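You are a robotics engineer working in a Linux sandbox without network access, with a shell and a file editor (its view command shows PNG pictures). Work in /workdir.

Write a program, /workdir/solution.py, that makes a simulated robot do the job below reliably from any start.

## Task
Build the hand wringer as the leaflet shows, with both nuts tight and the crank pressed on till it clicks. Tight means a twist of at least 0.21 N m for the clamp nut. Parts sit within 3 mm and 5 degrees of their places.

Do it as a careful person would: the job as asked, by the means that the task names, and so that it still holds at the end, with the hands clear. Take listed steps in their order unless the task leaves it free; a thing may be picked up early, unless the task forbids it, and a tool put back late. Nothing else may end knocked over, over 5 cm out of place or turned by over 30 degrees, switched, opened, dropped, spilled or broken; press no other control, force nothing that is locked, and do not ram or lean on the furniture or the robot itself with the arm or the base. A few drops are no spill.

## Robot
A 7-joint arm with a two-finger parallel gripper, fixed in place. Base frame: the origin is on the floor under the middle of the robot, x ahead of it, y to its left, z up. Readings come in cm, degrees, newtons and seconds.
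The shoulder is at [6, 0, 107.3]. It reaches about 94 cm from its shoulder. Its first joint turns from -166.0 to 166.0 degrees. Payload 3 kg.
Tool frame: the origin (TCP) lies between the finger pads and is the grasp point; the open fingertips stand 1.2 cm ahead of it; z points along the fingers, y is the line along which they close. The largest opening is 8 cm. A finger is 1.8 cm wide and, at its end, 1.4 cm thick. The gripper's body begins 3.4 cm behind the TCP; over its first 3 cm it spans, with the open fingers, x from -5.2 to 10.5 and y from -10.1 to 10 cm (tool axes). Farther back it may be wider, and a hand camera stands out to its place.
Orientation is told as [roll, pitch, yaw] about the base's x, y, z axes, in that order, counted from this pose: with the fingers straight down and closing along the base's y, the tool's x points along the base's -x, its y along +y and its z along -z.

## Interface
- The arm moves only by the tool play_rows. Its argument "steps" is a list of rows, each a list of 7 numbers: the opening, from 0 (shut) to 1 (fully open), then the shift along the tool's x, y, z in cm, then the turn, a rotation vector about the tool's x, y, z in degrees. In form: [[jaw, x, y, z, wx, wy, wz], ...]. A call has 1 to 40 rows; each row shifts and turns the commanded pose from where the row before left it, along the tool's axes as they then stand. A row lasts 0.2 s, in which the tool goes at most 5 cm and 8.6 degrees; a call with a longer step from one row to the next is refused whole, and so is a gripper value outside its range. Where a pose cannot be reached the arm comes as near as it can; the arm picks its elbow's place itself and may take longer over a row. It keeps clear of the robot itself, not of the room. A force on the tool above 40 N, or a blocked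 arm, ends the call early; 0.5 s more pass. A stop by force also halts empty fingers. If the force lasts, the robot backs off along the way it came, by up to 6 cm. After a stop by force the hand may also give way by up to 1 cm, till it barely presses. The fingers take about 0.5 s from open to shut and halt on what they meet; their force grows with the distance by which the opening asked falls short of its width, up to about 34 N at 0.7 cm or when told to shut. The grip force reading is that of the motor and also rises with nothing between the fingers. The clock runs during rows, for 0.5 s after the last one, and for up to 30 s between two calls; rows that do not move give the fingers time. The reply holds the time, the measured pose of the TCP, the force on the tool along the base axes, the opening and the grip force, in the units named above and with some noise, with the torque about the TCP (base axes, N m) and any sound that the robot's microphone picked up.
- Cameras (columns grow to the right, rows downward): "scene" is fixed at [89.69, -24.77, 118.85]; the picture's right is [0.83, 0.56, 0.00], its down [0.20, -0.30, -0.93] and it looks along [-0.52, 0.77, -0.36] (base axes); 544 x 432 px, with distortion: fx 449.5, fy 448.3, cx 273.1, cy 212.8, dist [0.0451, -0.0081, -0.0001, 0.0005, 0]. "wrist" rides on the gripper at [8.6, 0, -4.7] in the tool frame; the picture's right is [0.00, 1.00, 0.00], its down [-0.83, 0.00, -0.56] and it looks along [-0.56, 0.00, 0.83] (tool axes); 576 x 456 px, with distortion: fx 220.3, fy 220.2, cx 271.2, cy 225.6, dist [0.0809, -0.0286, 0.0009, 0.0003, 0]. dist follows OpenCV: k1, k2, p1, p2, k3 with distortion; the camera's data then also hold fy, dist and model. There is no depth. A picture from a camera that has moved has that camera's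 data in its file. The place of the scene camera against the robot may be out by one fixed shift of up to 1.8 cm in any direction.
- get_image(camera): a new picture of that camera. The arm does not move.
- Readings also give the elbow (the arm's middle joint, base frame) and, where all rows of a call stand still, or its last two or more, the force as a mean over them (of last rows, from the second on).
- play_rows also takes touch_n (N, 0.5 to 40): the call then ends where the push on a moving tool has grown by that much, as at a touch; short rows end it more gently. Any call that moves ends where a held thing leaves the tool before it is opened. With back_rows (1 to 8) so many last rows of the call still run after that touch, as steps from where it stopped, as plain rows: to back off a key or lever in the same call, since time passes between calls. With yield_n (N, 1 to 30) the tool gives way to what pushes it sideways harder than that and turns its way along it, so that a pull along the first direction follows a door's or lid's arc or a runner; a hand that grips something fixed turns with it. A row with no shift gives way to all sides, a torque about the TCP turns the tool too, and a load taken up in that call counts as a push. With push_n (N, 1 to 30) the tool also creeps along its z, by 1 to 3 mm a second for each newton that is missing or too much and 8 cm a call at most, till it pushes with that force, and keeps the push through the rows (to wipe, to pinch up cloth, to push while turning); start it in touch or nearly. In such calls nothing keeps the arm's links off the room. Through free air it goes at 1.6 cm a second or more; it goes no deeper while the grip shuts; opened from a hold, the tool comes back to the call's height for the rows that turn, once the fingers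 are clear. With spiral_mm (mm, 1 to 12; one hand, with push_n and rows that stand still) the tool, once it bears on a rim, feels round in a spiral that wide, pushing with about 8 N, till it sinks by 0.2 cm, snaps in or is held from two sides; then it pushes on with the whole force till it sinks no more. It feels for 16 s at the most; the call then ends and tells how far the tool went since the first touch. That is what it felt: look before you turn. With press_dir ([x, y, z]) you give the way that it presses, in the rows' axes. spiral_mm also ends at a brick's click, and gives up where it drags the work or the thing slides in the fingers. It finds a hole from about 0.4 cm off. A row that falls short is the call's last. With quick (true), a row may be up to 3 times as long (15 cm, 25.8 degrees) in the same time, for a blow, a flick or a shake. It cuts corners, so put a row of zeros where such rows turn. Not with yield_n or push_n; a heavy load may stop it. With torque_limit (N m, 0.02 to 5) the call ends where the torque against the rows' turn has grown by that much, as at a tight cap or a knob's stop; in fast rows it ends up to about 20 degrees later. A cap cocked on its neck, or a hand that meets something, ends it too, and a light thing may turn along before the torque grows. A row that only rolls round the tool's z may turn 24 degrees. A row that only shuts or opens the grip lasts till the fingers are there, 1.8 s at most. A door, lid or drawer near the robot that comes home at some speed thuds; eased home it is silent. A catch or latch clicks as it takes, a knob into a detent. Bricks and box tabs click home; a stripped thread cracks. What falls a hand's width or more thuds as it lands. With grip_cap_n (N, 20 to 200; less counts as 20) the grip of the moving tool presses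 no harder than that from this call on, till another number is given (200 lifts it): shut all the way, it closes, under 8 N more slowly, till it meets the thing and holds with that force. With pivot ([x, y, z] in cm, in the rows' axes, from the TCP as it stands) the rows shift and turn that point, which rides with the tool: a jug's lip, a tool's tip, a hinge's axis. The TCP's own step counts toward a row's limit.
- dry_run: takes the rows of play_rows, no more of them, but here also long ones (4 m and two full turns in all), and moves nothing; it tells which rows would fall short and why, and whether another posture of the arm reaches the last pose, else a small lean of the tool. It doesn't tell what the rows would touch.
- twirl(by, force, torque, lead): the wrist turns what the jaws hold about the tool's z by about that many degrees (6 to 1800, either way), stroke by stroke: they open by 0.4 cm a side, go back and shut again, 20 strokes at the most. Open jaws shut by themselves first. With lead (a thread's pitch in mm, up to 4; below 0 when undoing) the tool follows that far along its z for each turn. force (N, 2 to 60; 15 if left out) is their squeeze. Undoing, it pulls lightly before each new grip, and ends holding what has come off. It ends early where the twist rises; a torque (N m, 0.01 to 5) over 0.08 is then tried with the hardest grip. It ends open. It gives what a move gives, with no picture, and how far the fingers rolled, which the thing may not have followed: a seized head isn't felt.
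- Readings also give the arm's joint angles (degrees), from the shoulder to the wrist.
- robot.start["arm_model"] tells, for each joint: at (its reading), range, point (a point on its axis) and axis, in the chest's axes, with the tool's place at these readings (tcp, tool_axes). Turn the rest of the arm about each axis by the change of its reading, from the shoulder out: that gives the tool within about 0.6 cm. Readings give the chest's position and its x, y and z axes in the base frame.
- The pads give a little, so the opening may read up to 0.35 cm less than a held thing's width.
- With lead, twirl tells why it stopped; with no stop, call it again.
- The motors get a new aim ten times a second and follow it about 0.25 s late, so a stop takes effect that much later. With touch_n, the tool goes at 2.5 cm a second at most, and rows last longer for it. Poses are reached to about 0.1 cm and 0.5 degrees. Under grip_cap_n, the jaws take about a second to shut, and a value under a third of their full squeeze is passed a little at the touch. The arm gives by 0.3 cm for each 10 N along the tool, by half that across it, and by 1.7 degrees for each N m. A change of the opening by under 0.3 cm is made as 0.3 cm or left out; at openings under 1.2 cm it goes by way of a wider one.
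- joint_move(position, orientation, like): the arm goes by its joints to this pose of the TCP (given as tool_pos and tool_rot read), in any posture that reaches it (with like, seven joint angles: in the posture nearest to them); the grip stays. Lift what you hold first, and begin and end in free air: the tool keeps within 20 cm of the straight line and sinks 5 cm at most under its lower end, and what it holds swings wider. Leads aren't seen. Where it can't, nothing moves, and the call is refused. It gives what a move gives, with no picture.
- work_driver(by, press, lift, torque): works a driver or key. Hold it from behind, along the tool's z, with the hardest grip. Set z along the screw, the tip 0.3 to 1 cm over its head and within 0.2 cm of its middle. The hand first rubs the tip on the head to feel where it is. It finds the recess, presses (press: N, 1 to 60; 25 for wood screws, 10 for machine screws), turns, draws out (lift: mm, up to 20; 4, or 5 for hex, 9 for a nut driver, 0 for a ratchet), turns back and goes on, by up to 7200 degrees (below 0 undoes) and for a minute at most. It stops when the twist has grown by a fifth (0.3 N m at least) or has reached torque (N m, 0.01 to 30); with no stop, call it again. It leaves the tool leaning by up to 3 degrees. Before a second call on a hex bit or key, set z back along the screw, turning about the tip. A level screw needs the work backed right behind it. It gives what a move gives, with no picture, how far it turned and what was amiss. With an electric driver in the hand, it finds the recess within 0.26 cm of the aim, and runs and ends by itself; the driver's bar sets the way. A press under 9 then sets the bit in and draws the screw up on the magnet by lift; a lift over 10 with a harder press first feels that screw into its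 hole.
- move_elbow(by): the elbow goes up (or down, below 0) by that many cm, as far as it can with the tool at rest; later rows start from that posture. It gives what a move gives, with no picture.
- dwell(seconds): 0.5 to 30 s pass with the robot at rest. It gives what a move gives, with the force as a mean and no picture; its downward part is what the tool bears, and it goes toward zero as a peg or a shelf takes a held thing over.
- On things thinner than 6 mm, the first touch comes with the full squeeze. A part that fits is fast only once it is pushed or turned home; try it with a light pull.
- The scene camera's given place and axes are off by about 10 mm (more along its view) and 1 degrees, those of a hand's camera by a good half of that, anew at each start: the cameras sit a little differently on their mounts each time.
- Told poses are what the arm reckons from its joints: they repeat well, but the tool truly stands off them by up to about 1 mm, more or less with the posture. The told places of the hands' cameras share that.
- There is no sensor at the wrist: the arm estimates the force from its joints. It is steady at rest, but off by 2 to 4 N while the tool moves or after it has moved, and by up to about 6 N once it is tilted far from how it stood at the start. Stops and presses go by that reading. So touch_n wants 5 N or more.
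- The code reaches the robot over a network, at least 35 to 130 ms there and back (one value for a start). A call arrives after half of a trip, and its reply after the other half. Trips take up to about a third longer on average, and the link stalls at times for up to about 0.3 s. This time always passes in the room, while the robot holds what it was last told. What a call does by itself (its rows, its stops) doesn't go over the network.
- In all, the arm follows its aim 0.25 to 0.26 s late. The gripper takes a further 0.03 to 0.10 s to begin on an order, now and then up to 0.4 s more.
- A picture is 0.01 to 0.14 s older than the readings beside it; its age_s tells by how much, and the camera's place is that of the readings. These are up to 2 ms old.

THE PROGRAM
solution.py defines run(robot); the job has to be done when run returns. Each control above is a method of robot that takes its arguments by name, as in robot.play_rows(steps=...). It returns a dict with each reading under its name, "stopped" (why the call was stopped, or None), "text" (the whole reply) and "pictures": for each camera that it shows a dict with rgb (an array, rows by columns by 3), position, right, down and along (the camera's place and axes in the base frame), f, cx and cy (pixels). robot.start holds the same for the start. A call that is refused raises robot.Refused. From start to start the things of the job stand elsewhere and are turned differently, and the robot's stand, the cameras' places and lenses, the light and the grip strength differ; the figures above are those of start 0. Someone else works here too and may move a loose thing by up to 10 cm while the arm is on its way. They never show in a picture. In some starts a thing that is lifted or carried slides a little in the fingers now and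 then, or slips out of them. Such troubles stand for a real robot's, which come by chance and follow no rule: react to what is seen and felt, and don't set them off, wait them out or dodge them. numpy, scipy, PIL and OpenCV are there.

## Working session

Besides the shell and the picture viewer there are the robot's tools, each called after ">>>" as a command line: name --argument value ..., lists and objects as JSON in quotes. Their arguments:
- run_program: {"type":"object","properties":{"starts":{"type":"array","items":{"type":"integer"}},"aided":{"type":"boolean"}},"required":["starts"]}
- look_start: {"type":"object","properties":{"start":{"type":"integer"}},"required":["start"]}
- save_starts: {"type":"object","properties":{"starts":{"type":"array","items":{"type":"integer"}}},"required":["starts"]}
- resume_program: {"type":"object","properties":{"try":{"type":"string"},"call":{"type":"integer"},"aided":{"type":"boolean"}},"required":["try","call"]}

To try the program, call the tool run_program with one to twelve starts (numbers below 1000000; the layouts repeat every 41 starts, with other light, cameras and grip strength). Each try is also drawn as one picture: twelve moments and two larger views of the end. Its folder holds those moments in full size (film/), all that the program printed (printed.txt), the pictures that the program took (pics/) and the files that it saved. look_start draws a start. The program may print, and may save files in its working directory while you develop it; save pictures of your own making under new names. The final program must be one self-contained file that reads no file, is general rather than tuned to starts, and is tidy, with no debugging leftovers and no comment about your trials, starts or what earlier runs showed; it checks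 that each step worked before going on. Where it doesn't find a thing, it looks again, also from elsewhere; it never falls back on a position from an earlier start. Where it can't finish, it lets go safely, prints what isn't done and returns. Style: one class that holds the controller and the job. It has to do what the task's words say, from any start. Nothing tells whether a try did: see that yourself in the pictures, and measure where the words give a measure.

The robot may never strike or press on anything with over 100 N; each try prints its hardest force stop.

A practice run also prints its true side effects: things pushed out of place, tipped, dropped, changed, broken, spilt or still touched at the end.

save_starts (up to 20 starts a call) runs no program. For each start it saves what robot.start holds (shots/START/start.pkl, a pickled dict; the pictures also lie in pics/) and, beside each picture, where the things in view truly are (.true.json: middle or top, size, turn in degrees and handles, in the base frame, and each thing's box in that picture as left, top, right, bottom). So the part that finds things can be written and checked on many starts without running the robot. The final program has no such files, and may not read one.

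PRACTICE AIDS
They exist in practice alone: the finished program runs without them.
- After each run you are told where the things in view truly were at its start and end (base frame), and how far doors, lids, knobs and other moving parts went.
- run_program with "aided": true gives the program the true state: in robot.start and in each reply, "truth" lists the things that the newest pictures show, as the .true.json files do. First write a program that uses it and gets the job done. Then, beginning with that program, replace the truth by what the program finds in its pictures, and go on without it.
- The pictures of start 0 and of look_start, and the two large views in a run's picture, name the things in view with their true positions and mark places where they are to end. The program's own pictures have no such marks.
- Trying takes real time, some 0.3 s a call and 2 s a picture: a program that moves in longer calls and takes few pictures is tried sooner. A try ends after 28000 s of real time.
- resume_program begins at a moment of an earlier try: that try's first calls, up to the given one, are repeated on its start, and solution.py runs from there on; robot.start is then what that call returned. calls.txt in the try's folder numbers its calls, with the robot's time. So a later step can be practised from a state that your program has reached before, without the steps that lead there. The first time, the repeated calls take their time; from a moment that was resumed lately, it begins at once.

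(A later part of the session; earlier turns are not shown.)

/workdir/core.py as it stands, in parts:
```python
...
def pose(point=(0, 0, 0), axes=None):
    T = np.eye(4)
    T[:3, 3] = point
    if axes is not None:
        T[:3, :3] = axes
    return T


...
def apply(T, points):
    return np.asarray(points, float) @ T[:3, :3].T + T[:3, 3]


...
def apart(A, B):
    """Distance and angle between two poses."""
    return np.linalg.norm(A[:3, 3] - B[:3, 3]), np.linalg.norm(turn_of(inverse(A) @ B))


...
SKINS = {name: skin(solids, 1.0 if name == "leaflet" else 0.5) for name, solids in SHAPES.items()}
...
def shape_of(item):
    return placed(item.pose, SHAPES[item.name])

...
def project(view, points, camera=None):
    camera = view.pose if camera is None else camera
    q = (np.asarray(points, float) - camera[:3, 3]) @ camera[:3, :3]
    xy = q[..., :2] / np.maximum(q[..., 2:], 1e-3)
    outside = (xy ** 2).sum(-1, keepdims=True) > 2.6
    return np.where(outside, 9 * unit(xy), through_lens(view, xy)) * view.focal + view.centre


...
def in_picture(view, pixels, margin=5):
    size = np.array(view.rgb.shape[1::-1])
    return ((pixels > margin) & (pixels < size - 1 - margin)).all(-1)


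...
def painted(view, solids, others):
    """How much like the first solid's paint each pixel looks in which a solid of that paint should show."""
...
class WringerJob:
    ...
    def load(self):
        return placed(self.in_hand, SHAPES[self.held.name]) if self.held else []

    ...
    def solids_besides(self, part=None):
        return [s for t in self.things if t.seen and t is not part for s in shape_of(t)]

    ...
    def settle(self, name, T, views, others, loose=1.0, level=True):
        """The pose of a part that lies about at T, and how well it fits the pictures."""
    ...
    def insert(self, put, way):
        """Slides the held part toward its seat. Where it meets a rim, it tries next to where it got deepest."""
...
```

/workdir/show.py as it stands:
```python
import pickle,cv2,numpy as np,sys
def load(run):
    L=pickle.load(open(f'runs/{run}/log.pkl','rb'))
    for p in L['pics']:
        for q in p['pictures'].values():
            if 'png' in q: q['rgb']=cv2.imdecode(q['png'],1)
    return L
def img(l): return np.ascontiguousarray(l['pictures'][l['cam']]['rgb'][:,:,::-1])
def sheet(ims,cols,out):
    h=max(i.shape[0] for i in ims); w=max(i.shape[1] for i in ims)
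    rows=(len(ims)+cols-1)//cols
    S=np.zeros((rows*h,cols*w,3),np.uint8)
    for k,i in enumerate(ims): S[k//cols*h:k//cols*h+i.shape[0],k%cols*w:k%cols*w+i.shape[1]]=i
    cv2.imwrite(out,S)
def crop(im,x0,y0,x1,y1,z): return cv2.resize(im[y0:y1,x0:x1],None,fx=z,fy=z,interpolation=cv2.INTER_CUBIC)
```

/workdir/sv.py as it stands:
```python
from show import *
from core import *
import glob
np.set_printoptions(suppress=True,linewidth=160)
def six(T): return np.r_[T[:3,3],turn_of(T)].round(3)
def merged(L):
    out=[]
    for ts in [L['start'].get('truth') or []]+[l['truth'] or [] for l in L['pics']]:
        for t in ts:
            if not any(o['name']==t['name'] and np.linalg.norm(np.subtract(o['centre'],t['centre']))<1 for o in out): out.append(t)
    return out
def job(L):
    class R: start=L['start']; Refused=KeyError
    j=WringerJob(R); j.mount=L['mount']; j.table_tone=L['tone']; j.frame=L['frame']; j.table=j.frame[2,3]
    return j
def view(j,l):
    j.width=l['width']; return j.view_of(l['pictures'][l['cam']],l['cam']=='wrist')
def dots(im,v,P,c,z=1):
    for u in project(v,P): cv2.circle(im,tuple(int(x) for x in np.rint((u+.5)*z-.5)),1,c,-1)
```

```bash
cd /workdir; cat > /tmp/a57.py <<'EOF'
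import sys; sys.path.insert(0,'/workdir')
from sv import *
L=load('040_start57'); j=job(L)
for p in L['pics']:
    if not 225<p['n']<330: continue
    j.things=p['things']; v=view(j,p)
    sp=[t for t in j.things if t.name=='spring']
    tr=[t['centre'] for t in p['truth'] or [] if t['name']=='pressure spring']
    s='%d %s %s'%(p['n'],p['name'][-3:],tr)
    for part in sp[:1]:
        shown=in_picture(v,project(v,apply(part.pose,SKINS['spring']))).mean()
        others=j.solids_besides(part); a=painted(v,shape_of(part),others)
        s+=' | %s seen%d shown%.1f d%.0f n%d %.2f q%.2f'%(part.pose[:2,3].round(1),part.seen,shown,apart(part.pose,v.pose)[0],len(a),a.mean() if len(a) else -1,j.settle('spring',part.pose,[v],others,.3)[1])
    print(s)
p=next(p for p in L['pics'] if p['n']==284); v=view(j,p); im=v.rgb.astype(np.uint8).copy()
for t in p['things']:
    if t.name=='spring': dots(im,v,apply(t.pose,SKINS['spring']),(255,0,255))
cv2.imwrite('/tmp/a57.png',cv2.resize(im[...,::-1],None,fx=1.6,fy=1.6))
EOF
python3 /tmp/a57.py | cut -c1-200
```

```text
227 ['look_from_above', '<genexpr>', 'look_from'] [[31.3, 32.3, 75.2], [47.5, 35.4, 75.2]] | [47.6 35.6] seen1 shown1.0 d39 n7 1.00 q0.43
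229 ['look_from_above', '<genexpr>', 'look_from'] [[31.3, 32.3, 75.2], [47.5, 35.4, 75.2]] | [47.6 35.6] seen1 shown1.0 d37 n55 1.00 q0.43
231 ['try_step', 'take', 'take'] [[31.3, 32.3, 75.2], [47.5, 35.4, 75.2]] | [47.6 35.6] seen1 shown1.0 d24 n628 0.73 q0.42
236 ['take', 'check_hold', 'check_hold'] [[31.3, 32.3, 75.2], [47.5, 35.4, 75.2]] | [47.6 35.6] seen1 shown1.0 d24 n613 0.76 q0.48
239 ['look_from_above', '<genexpr>', 'look_from'] [[31.3, 32.3, 75.2], [51.4, 28.8, 75.2]] | [47.6 35.6] seen1 shown1.0 d38 n40 0.00 q0.00
241 ['look_from_above', '<genexpr>', 'look_from'] [[31.3, 32.3, 75.2], [51.4, 28.8, 75.2]] | [47.6 35.6] seen1 shown1.0 d36 n42 0.00 q0.00
243 ['inspect', 'close_views', 'look_from'] [[31.3, 32.3, 75.2], [51.4, 28.8, 75.2]] | [47.6 35.6] seen1 shown1.0 d19 n410 0.00 q0.00
245 ['inspect', 'close_views', 'look_from'] [[31.3, 32.3, 75.2], [51.4, 28.8, 75.2]] | [47.6 35.6] seen1 shown1.0 d19 n358 0.00 q0.00
247 ['inspect', 'close_views', 'look_from'] [[31.3, 32.3, 75.2], [51.4, 28.8, 75.2]] | [47.6 35.6] seen1 shown1.0 d16 n347 0.00 q0.00
249 ['look_from_above', '<genexpr>', 'look_from'] [[31.3, 32.3, 75.2], [51.4, 28.8, 75.2]] | [47.6 35.6] seen0 shown1.0 d39 n50 0.00 q0.00
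251 ['look_from_above', '<genexpr>', 'look_from'] [[31.3, 32.3, 75.2], [51.4, 28.8, 75.2]] | [47.6 35.6] seen0 shown1.0 d36 n48 0.00 q0.00
253 ['look_from_above', '<genexpr>', 'look_from'] [[31.3, 32.3, 75.2], [51.4, 28.8, 75.2]] | [47.6 35.6] seen0 shown1.0 d49 n0 -1.00 q0.00
255 ['look_from_above', '<genexpr>', 'look_from'] [[31.3, 32.3, 75.2], [51.4, 28.8, 75.2]] | [47.6 35.6] seen0 shown0.7 d66 n0 -1.00 q0.00
257 ['look_from_above', '<genexpr>', 'look_from'] [[31.3, 32.3, 75.2], [51.4, 28.8, 75.2]] | [47.6 35.6] seen0 shown1.0 d42 n56 0.01 q0.00
259 ['look_from_above', '<genexpr>', 'look_from'] [[31.3, 32.3, 75.2], [51.4, 28.8, 75.2]] | [47.6 35.6] seen0 shown1.0 d38 n49 0.00 q0.00
261 ['look_from_above', '<genexpr>', 'look_from'] [[31.3, 32.3, 75.2], [51.4, 28.8, 75.2]] | [47.6 35.6] seen0 shown1.0 d35 n79 0.00 q0.00
263 ['look_from_above', '<genexpr>', 'look_from'] [[31.3, 32.3, 75.2], [51.4, 28.8, 75.2]] | [47.6 35.6] seen0 shown1.0 d47 n69 0.00 q0.00
265 ['look_from_above', '<genexpr>', 'look_from'] [[31.3, 32.3, 75.2], [51.4, 28.8, 75.2]] | [47.6 35.6] seen0 shown1.0 d44 n31 0.00 q0.00
267 ['look_from_above', '<genexpr>', 'look_from'] [[31.3, 32.3, 75.2], [51.4, 28.8, 75.2]] | [47.6 35.6] seen0 shown1.0 d43 n61 0.00 q0.00
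269 ['look_from_above', '<genexpr>', 'look_from'] [[31.3, 32.3, 75.2], [51.4, 28.8, 75.2]] | [47.6 35.6] seen0 shown1.0 d38 n59 0.06 q0.00
271 ['look_from_above', '<genexpr>', 'look_from'] [[31.3, 32.3, 75.2], [51.4, 28.8, 75.2]] | [47.6 35.6] seen0 shown1.0 d58 n67 0.00 q0.00
273 ['look_from_above', '<genexpr>', 'look_from'] [[31.3, 32.3, 75.2], [51.4, 28.8, 75.2]] | [47.6 35.6] seen0 shown0.0 d68 n0 -1.00 q0.00
275 ['look_from_above', '<genexpr>', 'look_from'] [[31.3, 32.3, 75.2], [51.4, 28.8, 75.2]] | [47.6 35.6] seen0 shown1.0 d69 n0 -1.00 q0.00
276 ['confirm', 'shows', 'shows'] [[31.3, 32.3, 75.2], [51.4, 28.8, 75.2]] | [47.6 35.6] seen0 shown1.0 d69 n0 -1.00 q0.00
278 ['look_from_above', '<genexpr>', 'look_from'] [[31.3, 32.3, 75.2], [51.4, 28.8, 75.2]] | [47.6 35.6] seen0 shown1.0 d35 n66 0.00 q0.00
280 ['look_from_above', '<genexpr>', 'look_from'] [[31.3, 32.3, 75.2], [51.4, 28.8, 75.2]] | [47.6 35.6] seen0 shown1.0 d39 n11 0.00 q0.00
282 ['look_from_above', '<genexpr>', 'look_from'] [[31.3, 32.3, 75.2], [51.4, 28.8, 75.2]] | [47.6 35.6] seen0 shown1.0 d37 n64 0.00 q0.00
284 ['try_step', 'take', 'take'] [[31.3, 32.3, 75.2], [51.4, 28.8, 75.2]] | [47.6 35.6] seen0 shown1.0 d14 n742 0.00 q0.00
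290 ['look_from_above', '<genexpr>', 'look_from'] [[31.3, 32.3, 75.2], [51.4, 28.8, 75.2]] | [47.6 35.6] seen0 shown1.0 d38 n42 0.00 q0.00
292 ['look_from_above', '<genexpr>', 'look_from'] [[31.3, 32.3, 75.2], [51.4, 28.8, 75.2]] | [47.6 35.6] seen0 shown1.0 d36 n48 0.00 q0.00
294 ['look_from_above', '<genexpr>', 'look_from'] [[31.3, 32.3, 75.2], [51.4, 28.8, 75.2]] | [47.6 35.6] seen0 shown1.0 d50 n0 -1.00 q0.00
296 ['look_from_above', '<genexpr>', 'look_from'] [[31.3, 32.3, 75.2], [51.4, 28.8, 75.2]] | [47.6 35.6] seen0 shown0.7 d66 n0 -1.00 q0.00
298 ['look_from_above', '<genexpr>', 'look_from'] [[31.3, 32.3, 75.2], [51.4, 28.8, 75.2]] | [47.6 35.6] seen0 shown1.0 d42 n42 0.01 q0.00
300 ['look_from_above', '<genexpr>', 'look_from'] [[31.3, 32.3, 75.2], [51.4, 28.8, 75.2]] | [47.6 35.6] seen0 shown1.0 d39 n49 0.00 q0.00
302 ['look_from_above', '<genexpr>', 'look_from'] [[31.3, 32.3, 75.2], [51.4, 28.8, 75.2]] | [47.6 35.6] seen0 shown1.0 d35 n74 0.00 q0.00
304 ['look_from_above', '<genexpr>', 'look_from'] [[31.3, 32.3, 75.2], [51.4, 28.8, 75.2]] | [47.6 35.6] seen0 shown1.0 d47 n69 0.00 q0.00
306 ['look_from_above', '<genexpr>', 'look_from'] [[31.3, 32.3, 75.2], [51.4, 28.8, 75.2]] | [47.6 35.6] seen0 shown1.0 d44 n52 0.00 q0.00
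308 ['look_from_above', '<genexpr>', 'look_from'] [[31.3, 32.3, 75.2], [51.4, 28.8, 75.2]] | [47.6 35.6] seen0 shown1.0 d43 n61 0.00 q0.00
310 ['look_from_above', '<genexpr>', 'look_from'] [[31.3, 32.3, 75.2], [51.4, 28.8, 75.2]] | [47.6 35.6] seen0 shown1.0 d38 n57 0.01 q0.00
312 ['look_from_above', '<genexpr>', 'look_from'] [[31.3, 32.3, 75.2], [51.4, 28.8, 75.2]] | [47.6 35.6] seen0 shown1.0 d58 n65 0.00 q0.00
314 ['look_from_above', '<genexpr>', 'look_from'] [[31.3, 32.3, 75.2], [51.4, 28.8, 75.2]] | [47.6 35.6] seen0 shown0.0 d68 n0 -1.00 q0.00
316 ['look_from_above', '<genexpr>', 'look_from'] [[31.3, 32.3, 75.2], [51.4, 28.8, 75.2]] | [47.6 35.6] seen0 shown1.0 d70 n32 0.00 q0.00
317 ['confirm', 'shows', 'shows'] [[31.3, 32.3, 75.2], [51.4, 28.8, 75.2]] | [47.6 35.6] seen0 shown1.0 d70 n33 0.00 q0.00
319 ['look_from_above', '<genexpr>', 'look_from'] [[31.3, 32.3, 75.2], [51.4, 28.8, 75.2]] | [47.6 35.6] seen0 shown1.0 d35 n66 0.00 q0.00
321 ['look_from_above', '<genexpr>', 'look_from'] [[31.3, 32.3, 75.2], [51.4, 28.8, 75.2]] | [47.6 35.6] seen0 shown1.0 d39 n11 0.00 q0.00
323 ['look_from_above', '<genexpr>', 'look_from'] [[31.3, 32.3, 75.2], [51.4, 28.8, 75.2]] | [47.6 35.6] seen0 shown1.0 d37 n63 0.00 q0.00
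325 ['try_step', 'take', 'take'] [[31.3, 32.3, 75.2], [51.4, 28.8, 75.2]] | [47.6 35.6] seen0 shown1.0 d14 n720 0.00 q0.00
```

```bash
cd /workdir && ls && wc -l src/*.py && cat mk.sh && cat src/p0_geometry.py src/p1_models.py
```

```text
__pycache__
armfit.py
base.py
chk.py
core.py
crankchk.py
cranktest.py
creamv.py
ed.py
ex1.py
fitframe.py
fitparts.py
fitparts2.py
fitparts3.py
fliptest.py
frame3.pkl
gonetest.py
holdsum.py
holdtest.py
holdtest2.py
iktest.py
k1.py
k35.py
kin.out
kin.py
layouts.pkl
layouts.py
leaf.py
mk.sh
ov.py
picktest.py
pics
plandbg.py
plantest.py
posetest.py
qstats.py
restov.py
resume.txt
runs
shots
show.py
solution.py
spottest.py
src
src_old1
src_old2
src_old3
src_old4
src_old5
src_old6
src_old7
src_old8
start0
stats.py
stuck.py
sv.py
tonestats.py
vis.py
why.py
why2.py
why3.py
    21 src/dev.py
    21 src/e_1.py
    31 src/e_10.py
    19 src/e_11.py
    14 src/e_12.py
    17 src/e_13.py
    11 src/e_14.py
    24 src/e_2.py
    50 src/e_3.py
     7 src/e_4.py
    30 src/e_5.py
    22 src/e_6.py
    36 src/e_7.py
    14 src/e_8.py
    21 src/e_9.py
    23 src/e_drop.py
    76 src/e_job.py
     8 src/e_survey.py
    14 src/e_unscrew.py
   201 src/p0_geometry.py
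   168 src/p1_models.py
   226 src/p2_pictures.py
   260 src/p3_arm.py
   356 src/p4_seeing.py
   194 src/p5_grasps.py
   324 src/p6_job.py
    11 src/x_lib.py
     9 src/x_s3.py
    13 src/x_truth.py
  2221 total
#!/bin/bash
cd /workdir/src; cat p*.py dev.py "$@" > ../solution.py; cat p*.py > ../core.py; python3 -m py_compile ../solution.py
"""Builds the hand wringer of the leaflet. Lengths are in cm, angles in degrees."""
from collections import namedtuple
from contextlib import suppress
from copy import copy
from functools import lru_cache, partial
from itertools import chain, cycle, islice, product
from types import SimpleNamespace

import cv2
import numpy as np
from scipy.spatial import cKDTree
from scipy.spatial.transform import Rotation


# ---------------------------------------------------------------- poses and solids

def pose(point=(0, 0, 0), axes=None):
    T = np.eye(4)
    T[:3, 3] = point
    if axes is not None:
        T[:3, :3] = axes
    return T


def turn(vector):
    return cv2.Rodrigues(np.radians(np.asarray(vector, float)))[0]


def turn_of(axes):
    return np.degrees(cv2.Rodrigues(axes[:3, :3])[0][:, 0])


def shift(x=0, y=0, z=0):
    return pose((x, y, z))


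def spin(x=0, y=0, z=0):
    return pose(axes=turn((x, y, z)))


def nudge(six):
    return pose(six[:3], turn(six[3:]))


def inverse(T):
    return pose(-T[:3, :3].T @ T[:3, 3], T[:3, :3].T)


def apply(T, points):
    return np.asarray(points, float) @ T[:3, :3].T + T[:3, 3]


def apply_all(poses, points):
    poses = np.asarray(poses)
    return points @ poses[:, :3, :3].transpose(0, 2, 1) + poses[:, None, :3, 3]


def apart(A, B):
    """Distance and angle between two poses."""
    return np.linalg.norm(A[:3, 3] - B[:3, 3]), np.linalg.norm(turn_of(inverse(A) @ B))


def blend(A, B, share):
    axes = A[:3, :3] @ turn(share * turn_of(inverse(A) @ B))
    return pose(A[:3, 3] + share * (B[:3, 3] - A[:3, 3]), axes)


def straight(A, B):
    """Poses close together on the straight way from A to B."""
    distance, angle = apart(A, B)
    return [blend(A, B, share) for share in np.linspace(0, 1, 2 + int(max(distance / 2, angle / 7)))]


def lean(T):
    """How far the pose's z stands from the vertical, either way up."""
    return np.degrees(np.arccos(min(1, abs(T[2, 2]))))


def unit(v):
    return v / (np.linalg.norm(v, axis=-1, keepdims=True) + 1e-12)


def cross(a, b):
    return np.array([a[1] * b[2] - a[2] * b[1], a[2] * b[0] - a[0] * b[2], a[0] * b[1] - a[1] * b[0]])


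def bearing(v):
    return np.degrees(np.arctan2(v[1], v[0]))


def wrap(angle, low=-180):
    return (angle - low) % 360 + low


def foremost(candidates, count=1):
    return sorted(candidates, key=lambda candidate: -candidate.rating)[:count]


Solid = namedtuple("Solid", "round pose half paint")


def box(x, y, z, paint):
    spans = np.array([x, y, z], float)
    return Solid(False, pose(spans.mean(1)), np.abs(spans[:, 1] - spans[:, 0]) / 2, paint)


def rod(a, b, radius, paint):
    a, b = np.array(a, float), np.array(b, float)
    z = unit(b - a)
    x = unit(np.cross((0, 1, 0) if abs(z[1]) < 0.9 else (1, 0, 0), z))
    half = np.array([radius, radius, np.linalg.norm(b - a) / 2])
    return Solid(True, pose((a + b) / 2, np.c_[x, np.cross(z, x), z]), half, paint)


def placed(T, solids):
    return [Solid(s.round, T @ s.pose, s.half, s.paint) for s in solids]


def skin(solids, gap):
    """Points about `gap` apart on the surfaces of the solids."""
    clouds = []
    for s in solids:
        ticks = [np.linspace(-h, h, int(np.ceil(2 * h / gap)) + 1) for h in s.half]
        if s.round:
            a = np.linspace(0, 2 * np.pi, max(8, int(6.3 * s.half[0] / gap)), endpoint=False)
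            rings = [(s.half[0], z) for z in ticks[2]]
            rings += [(s.half[0] / 2, z) for z in ticks[2][[0, -1]]]
            points = np.vstack([np.c_[r * np.cos(a), r * np.sin(a), z + 0 * a] for r, z in rings])
        else:
            points = np.stack(np.meshgrid(*ticks), -1).reshape(-1, 3)
            points = points[(np.abs(points) > s.half - 1e-6).any(1)]
        clouds.append(apply(s.pose, points))
    return np.vstack(clouds)


def depth_outside(solid, points):
    """Signed distance of each point from the solid."""
    p = np.abs((points - solid.pose[:3, 3]) @ solid.pose[:3, :3])
    if solid.round:
        d = np.c_[np.hypot(p[:, 0], p[:, 1]), p[:, 2]] - solid.half[1:]
    else:
        d = p - solid.half
    return np.linalg.norm(np.maximum(d, 0), axis=1) + np.minimum(d.max(1), 0)


def lowest(solid):
    """The height of the solid's lowest point."""
    up = np.abs(solid.pose[2, :3]) * solid.half
    return solid.pose[2, 3] - (np.hypot(up[0], up[1]) + up[2] if solid.round else up.sum())


def cast(solids, eye, rays):
    """For each ray the index of the first solid that it meets (-1: none), and the distance."""
    reach, first = np.full(len(rays), np.inf), np.full(len(rays), -1)
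    for i, s in enumerate(solids):
        p = (eye - s.pose[:3, 3]) @ s.pose[:3, :3]
        d = rays @ s.pose[:3, :3]
        d[np.abs(d) < 1e-9] = 1e-9
        a, b = (-s.half - p) / d, (s.half - p) / d
        enter, leave = np.minimum(a, b).max(1), np.maximum(a, b).min(1)
        if s.round:
            aa, bb = (d[:, :2] ** 2).sum(1), d[:, :2] @ p[:2]
            root = np.sqrt(np.maximum(bb * bb - aa * (p[:2] @ p[:2] - s.half[0] ** 2), 0))
            enter, leave = np.maximum(enter, (-bb - root) / aa), np.minimum(leave, (root - bb) / aa)
        hit = (enter < leave) & (enter > 0) & (enter < reach)
        reach[hit], first[hit] = enter[hit], i
    return first, reach


def outline(solid, eye, gap):
    """Points and tangents of the outline that the solid shows to the eye."""
    e, h = (eye - solid.pose[:3, 3]) @ solid.pose[:3, :3], solid.half
    points, tangents, lines = [np.zeros((0, 3))], [np.zeros((0, 3))], []
    if solid.round:
        r, away = h[0], np.hypot(e[0], e[1])
        if away > r:
            for a in np.arctan2(e[1], e[0]) + np.array([1, -1]) * np.arccos(r / away):
                lines.append((np.array([r * np.cos(a), r * np.sin(a), 0]), 2))
        a = np.linspace(0, 2 * np.pi, max(8, int(6.3 * r / gap)), endpoint=False)
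        c, s = np.cos(a), np.sin(a)
        for end in (1, -1):
            rim = (c * e[0] + s * e[1] > r) != (end * e[2] > h[2])
            points.append(np.c_[r * c, r * s, end * h[2] + 0 * a][rim])
            tangents.append(np.c_[-s, c, 0 * a][rim])
    else:
        bevel = 0 if solid.paint == "pad" else min(0.08, h.min())
        for k, u, v in product(range(3), (1, -1), (1, -1)):
            i, j = (k + 1) % 3, (k + 2) % 3
            if (u * e[i] > h[i]) != (v * e[j] > h[j]):
                middle, out = np.zeros(3), np.zeros(3)
                middle[[i, j]] = u * (h[i] - bevel), v * (h[j] - bevel)
                out[[i, j]] = middle[j] - e[j], e[i] - middle[i]
                lines.append((middle + bevel * unit(out) * np.sign(out[i] * u + out[j] * v), k))
    for middle, k in lines:
        n = max(1, int(2 * h[k] / gap))
        along = np.eye(3)[k]
        points.append(middle + np.outer((np.arange(n) * 2 + 1) / n - 1, along * h[k]))
        tangents.append(np.tile(along, (n, 1)))
    return apply(solid.pose, np.vstack(points)), np.vstack(tangents) @ solid.pose[:3, :3].T



# ---------------------------------------------------------------- the kit and the robot
# The frame's axes: x along the rollers toward the crank, y toward the studs, z up from the table.

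TABLE = 74.0
CHEEK, POST_TOP, SLOT_FOOT = 11.0, 17.2, 5.35
STUD_Y, STUD_TOP = 2.1, 19.8
DRIVE_Z, STUB_END = 8.37, 14.0
PITCH, NUT_WIDTH = 1.0, 2.9
SIDES = (1, -1)


def block(half, flange_top, paint):
    flanges = [box((0.56 * k, 0.92 * k), (-1.5, 1.5), (0.3 - half, flange_top), paint) for k in SIDES]
    return [box((-0.57, 0.57), (-0.75, 0.75), (-half, half), paint), *flanges]


def roller(paint):
    steps = ((9.8, 1.9, paint), (10.3, 1.0, "steel"), (12.2, 0.75, "steel"))
    return [rod((-x, 0, 0), (x, 0, 0), r, p) for x, r, p in steps]


def cheek(side):
    return placed(shift(x=side * CHEEK), [
        box((-0.49, 0.49), (-3.39, -0.87), (1, POST_TOP), "green"),
        box((-0.49, 0.49), (0.87, 3.39), (1, POST_TOP), "green"),
        box((-0.49, 0.49), (-3.2, 3.2), (1, SLOT_FOOT), "green"),
        rod((0, STUD_Y, POST_TOP), (0, STUD_Y, STUD_TOP), 0.3, "steel")])


SHAPES = {
    "frame": [box((-13, 13), (-5.5, 5.5), (0, 1), "green"), *cheek(1), *cheek(-1),
              box((-6.2, 6.2), (-4.7, -3), (1, 1.02), "lettering"),
              *placed(shift(z=3) @ spin(x=28), [box((-10.5, 10.5), (-3.7, 3.7), (-0.1, 0.1), "tray")])],
    "leaflet": [*placed(spin(x=54), [box((-21, 21), (0, 32.8), (-0.2, 0), "paper")]),
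                box((-20, 20), (12, 19), (0, 15), "stand")],
    "rest": [box((-8.3, 8.3), (-0.7, 0.7), (0, 0.8), "rest"),
             *[box((6.6 * k, 8.3 * k), (-5.9, 5.9), (0, 0.8), "rest") for k in SIDES],
             *[box((6.6 * k, 8.3 * k), (y - 0.6, y + 0.6), (0.8, 1.4), "rest")
               for k in SIDES for y in (-5.2, -1.3, 1.3, 5.2)]],
    "bronze block": block(1.1, 0.8, "bronze"),
    "drive roller": roller("cream") + [rod((12, 0, 0), (STUB_END, 0, 0), 0.58, "steel")],
    "top roller": roller("blue"),
    "pressure block": block(0.9, 0.9, "red") + [rod((0, 0, 0), (0, 0, z), r, "red")
                                                for z, r in ((1.72, 0.45), (1.9, 0.3))],
    "spring": [rod((0, 0, -0.97), (0, 0, 0.97), 0.73, "wire"), rod((0, 0, -1.2), (0, 0, 1.2), 0.02, "axis")],
    "beam": [box((-12.5, 12.5), (-2.3, 2.3), (-0.6, 0.6), "wood")],
    "nut": [rod((0, 0, -0.3), (0, 0, 0.8), 1.44, "black"), rod((0, 0, -0.8), (0, 0, -0.3), 0.9, "black")],
    "crank": [rod((2.55, 5.6, 0), (6.4, 5.6, 0), 1.0, "red"), rod((2.28, 5.6, 0), (6.68, 5.6, 0), 0.7, "red"),
              box((1.7, 2.22), (0, 6.3), (-0.7, 0.7), "green"), rod((0, 0, 0), (2.2, 0, 0), 1.0, "green")],
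}
SKINS = {name: skin(solids, 1.0 if name == "leaflet" else 0.5) for name, solids in SHAPES.items()}
SIZES = {name: np.linalg.norm(points[:, :2], axis=1).max() for name, points in SKINS.items()}

# A pinch: a point of the part, the part's axis along which the jaws shut, the width there, and how far
# the TCP stays behind that point.
Pinch = namedtuple("Pinch", "point axis width back")
Kind = namedtuple("Kind", [
    "count",
    "pinches",
    "twins",    # the turns that leave it looking the same
    "seat",     # where it belongs, in the frame's axes
    "lean",     # how far the hand may lean when it puts it there
    "mouth",    # how far short of its seat it can first catch on a rim
    "entered",  # how far short of its seat it counts as being in
    "sure",     # the share of its outline that has to fit from afar
    "close",    # the same from close by
    "alike",    # the share of its paint that has to show
    "slid"])    # the least slide in the fingers that a picture can tell

SAME, HALF_TURN = [np.eye(4)], [np.eye(4), spin(z=180)]
ROUND = [spin(z=angle) for angle in range(0, 360, 15)]
ROLLED = [spin(x=angle) for angle in (0, 11, -11)]
MIDDLE = (0, 0, 0)
BLOCK_PINCHES = [Pinch(MIDDLE, 0, 1.9, 0.8), Pinch(MIDDLE, 1, 3.0, 0.6)]
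ROLLER_PINCHES = [Pinch((k * x, 0, 0), 1, 3.8, 0) for x in (1.8, 3.2, 4.6) for k in SIDES]
BEAM_PINCHES = [Pinch((x, 0, 0), 1, 4.6, 0.7) for x in (0, -3, 3, -5, 5, -7.5, 7.5)]
CRANK_PINCHES = [Pinch((5.1, 5.6, 0), 1, 2.0, 0), Pinch((1.93, 2.9, 0), 0, 0.5, 0.3),
                 Pinch((1.1, 0, 0), 0, 2.2, 0.3), Pinch((0.7, 0, 0), 1, 2.0, 0.3)]
KINDS = {
    "bronze block": Kind(2, BLOCK_PINCHES + [Pinch(MIDDLE, 2, 2.2, 0.6)], HALF_TURN + [spin(x=180), spin(y=180)],
                         (CHEEK, 0, 6.5), 52, 11.8, 10.8, 0.4, 0.65, 0.6, 0.3),
    "drive roller": Kind(1, ROLLER_PINCHES, ROLLED, (0, 0, DRIVE_Z), 22, 9.3, 0.3, 0.42, 0.3, 0.3, 0.2),
    "top roller": Kind(1, ROLLER_PINCHES, ROLLED + [spin(z=180) @ way for way in ROLLED],
                       (0, 0, 12.12), 22, 5.6, 0.3, 0.6, 0.6, 0.6, 0.2),
    "pressure block": Kind(2, BLOCK_PINCHES, HALF_TURN, (CHEEK, 0, 13.8), 52, 4.3, 3.3, 0.45, 0.68, 0.6, 0.3),
    "spring": Kind(2, [Pinch(MIDDLE, 0, 1.5, 0.8)], ROUND + [spin(x=180) @ way for way in ROUND],
                   (CHEEK, 0, 15.9), 52, 1.0, 0.75, 0.38, 0.35, 0.4, 0.7),
    "beam": Kind(1, BEAM_PINCHES, SAME + [spin(y=180)], (0, 1.02, 17.9), 22, 2.5, 0.3, 0.62, 0.5, 0.5, 0.2),
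    "nut": Kind(2, [Pinch(MIDDLE, 0, 3.0, 0.7), Pinch(MIDDLE, 2, 1.6, 0.6)], ROUND,
                (CHEEK, STUD_Y, 19.3), 3, 1.3, 0.9, 0.48, 0.42, 0.6, 0.3),
    "crank": Kind(1, CRANK_PINCHES, SAME, (12.3, 0, DRIVE_Z), 60, 1.7, 1.2, 0.62, 0.6, 0.6, 0.15),
}


def resting(name, *turns):
    """The ways in which the part can lie on the table, the most upright first."""
    ways = [spin(*way) for way in (MIDDLE, *turns)]
    return [shift(z=-min(map(lowest, placed(way, SHAPES[name])))) @ way for way in ways]


ASLANT, ON_END, ON_FACE, OVER = (0, 39, 0), (90, 0, 0), (0, 90, 0), (180, 0, 0)
RESTING = {
    "top roller": [shift(z=2.7)] + resting("top roller"),
    "drive roller": [shift(z=2.7)] + resting("drive roller"),
    "beam": resting("beam", ON_END),
    "crank": resting("crank", OVER),
    "bronze block": resting("bronze block", ASLANT, ON_END, ON_FACE),
    "pressure block": resting("pressure block", ASLANT, ON_END, ON_FACE, (140, 0, 0)),
    "nut": resting("nut", (43, 0, 0), ON_END, OVER),
    "spring": resting("spring", ON_END),
}
TWIRLS = [(360, 0.33), (1080, 0.33), (1080, 0.33)] + [(360, twist) for twist in (0.33, 0.33, 0.3, 0.3, 0.27, 0.27)]
BEAM_HOLES = [(side * CHEEK, 1.09, 0.55) for side in SIDES]
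STEPS = [(name, side) for name, kind in KINDS.items() for side in SIDES[:kind.count]]

# Views for the hand camera: the point looked at, the heading from the frame's y, the dip and the distance.
SURVEY = [((-3, 0, 6), -65, 62, 32), ((-32, -2, 0), -15, 75, 40), ((0, 6, 4), 0, 85, 33),
          ((22, -4, 0), 10, 75, 38), ((3, 0, 6), 75, 62, 32)]
WIDER_SURVEY = [((x, y, 0), heading, 75, 36) for x, y, heading in (
    (0, -18, 20), (28, -14, 60), (36, 8, 40), (18, 10, 70), (-18, 10, -60), (-38, 8, -30), (-30, -16, -50))]

DOWN = np.diag([-1.0, 1.0, -1.0])
CAMERA = pose((8.59, 0, -4.7), turn((0, -34.18, 0)) @ turn((0, 0, 90)))
PALM = [box((-1.9, 1.9), (-10.1, 10.0), (-6.4, -3.4), "hand"),
        box((-2.4, 2.4), (-10.2, 10.1), (-10.4, -6.4), "hand"),
        box((-5.2, -2), (-2.1, 2.1), (-8.2, -4.4), "hand"),
        *placed(CAMERA, [box((-1.3, 1.3), (-1.25, 1.25), (-3.1, -0.7), "hand")]),
        rod((9, 0, -6.9), (2.5, 0, -10), 0.65, "hand"),
        box((-3.2, 3.2), (-9.2, 0), (-14.5, -10.4), "hand"),
        box((-1.2, 1.2), (0, 10.8), (-12.5, -8), "hand"),
        rod((0, 0, -8), (0, 0, -10), 3.3, "hand"),
        rod((0, 0, -10), (0, 0, -26), 4.5, "hand")]
FOREARM = [rod((0, 2, 0), (0, 12.6, 0), 5.5, "arm"), rod((0, 0, -26), (0, 0, -17), 5.6, "arm"),
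           rod((0, 8, -19), (0, 9.5, -3), 3.8, "arm")]
WRIST = [rod((0, -4.7, 0), (0, 5, 0), 5.0, "arm"), box((-8.8, 0), (-4.7, 4.6), (-4.8, 4.8), "arm")]
HOVER, OPEN_AIR = (0, 0, 6), 40
SLACKS = (0, 0.15, 0.4)
ELBOWS = (0, 30, -30, 60, -60, 85, -85)
SEARCH = [0.14 * np.array([0.866 * i, j + i / 2]) for i, j in product(range(-3, 4), repeat=2) if abs(i + j) < 4]
MARGINS = {"pad": 0.1, "finger": 0.1, "hand": 0.25, "arm": 0.9}


@lru_cache
def fingers(width):
    solids = []
    for k in SIDES:
        solids += placed(shift(y=k * width / 2), [
            box((-0.88, 0.88), (0, 0.85 * k), (-0.45, 1.15), "pad"),
            box((-0.88, 0.88), (0.85 * k, 1.42 * k), (-0.45, 1.15), "finger"),
            *placed(shift(0, 1.42 * k, -0.45) @ spin(x=26 * k), [box((-1, 1), (-0.9 * k, 0), (-2.7, 0), "finger")]),
            box((-1.05, 1.05), (1.2 * k, 2.65 * k), (-3.4, -2.8), "finger")])
    return solids


@lru_cache(8)
def cloud_of(places):
    """A search tree of the points on the things with these names and flattened poses."""
    return cKDTree(np.vstack([np.zeros((1, 3))] + [apply(np.reshape(T, (4, 4)), SKINS[name]) for name, T in places]))


def thing(name, T, seen=True):
    return SimpleNamespace(name=name, pose=T, loose=name in KINDS, seen=seen, inspected=False, missed=False, moves=0)


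def shape_of(item):
    return placed(item.pose, SHAPES[item.name])
```

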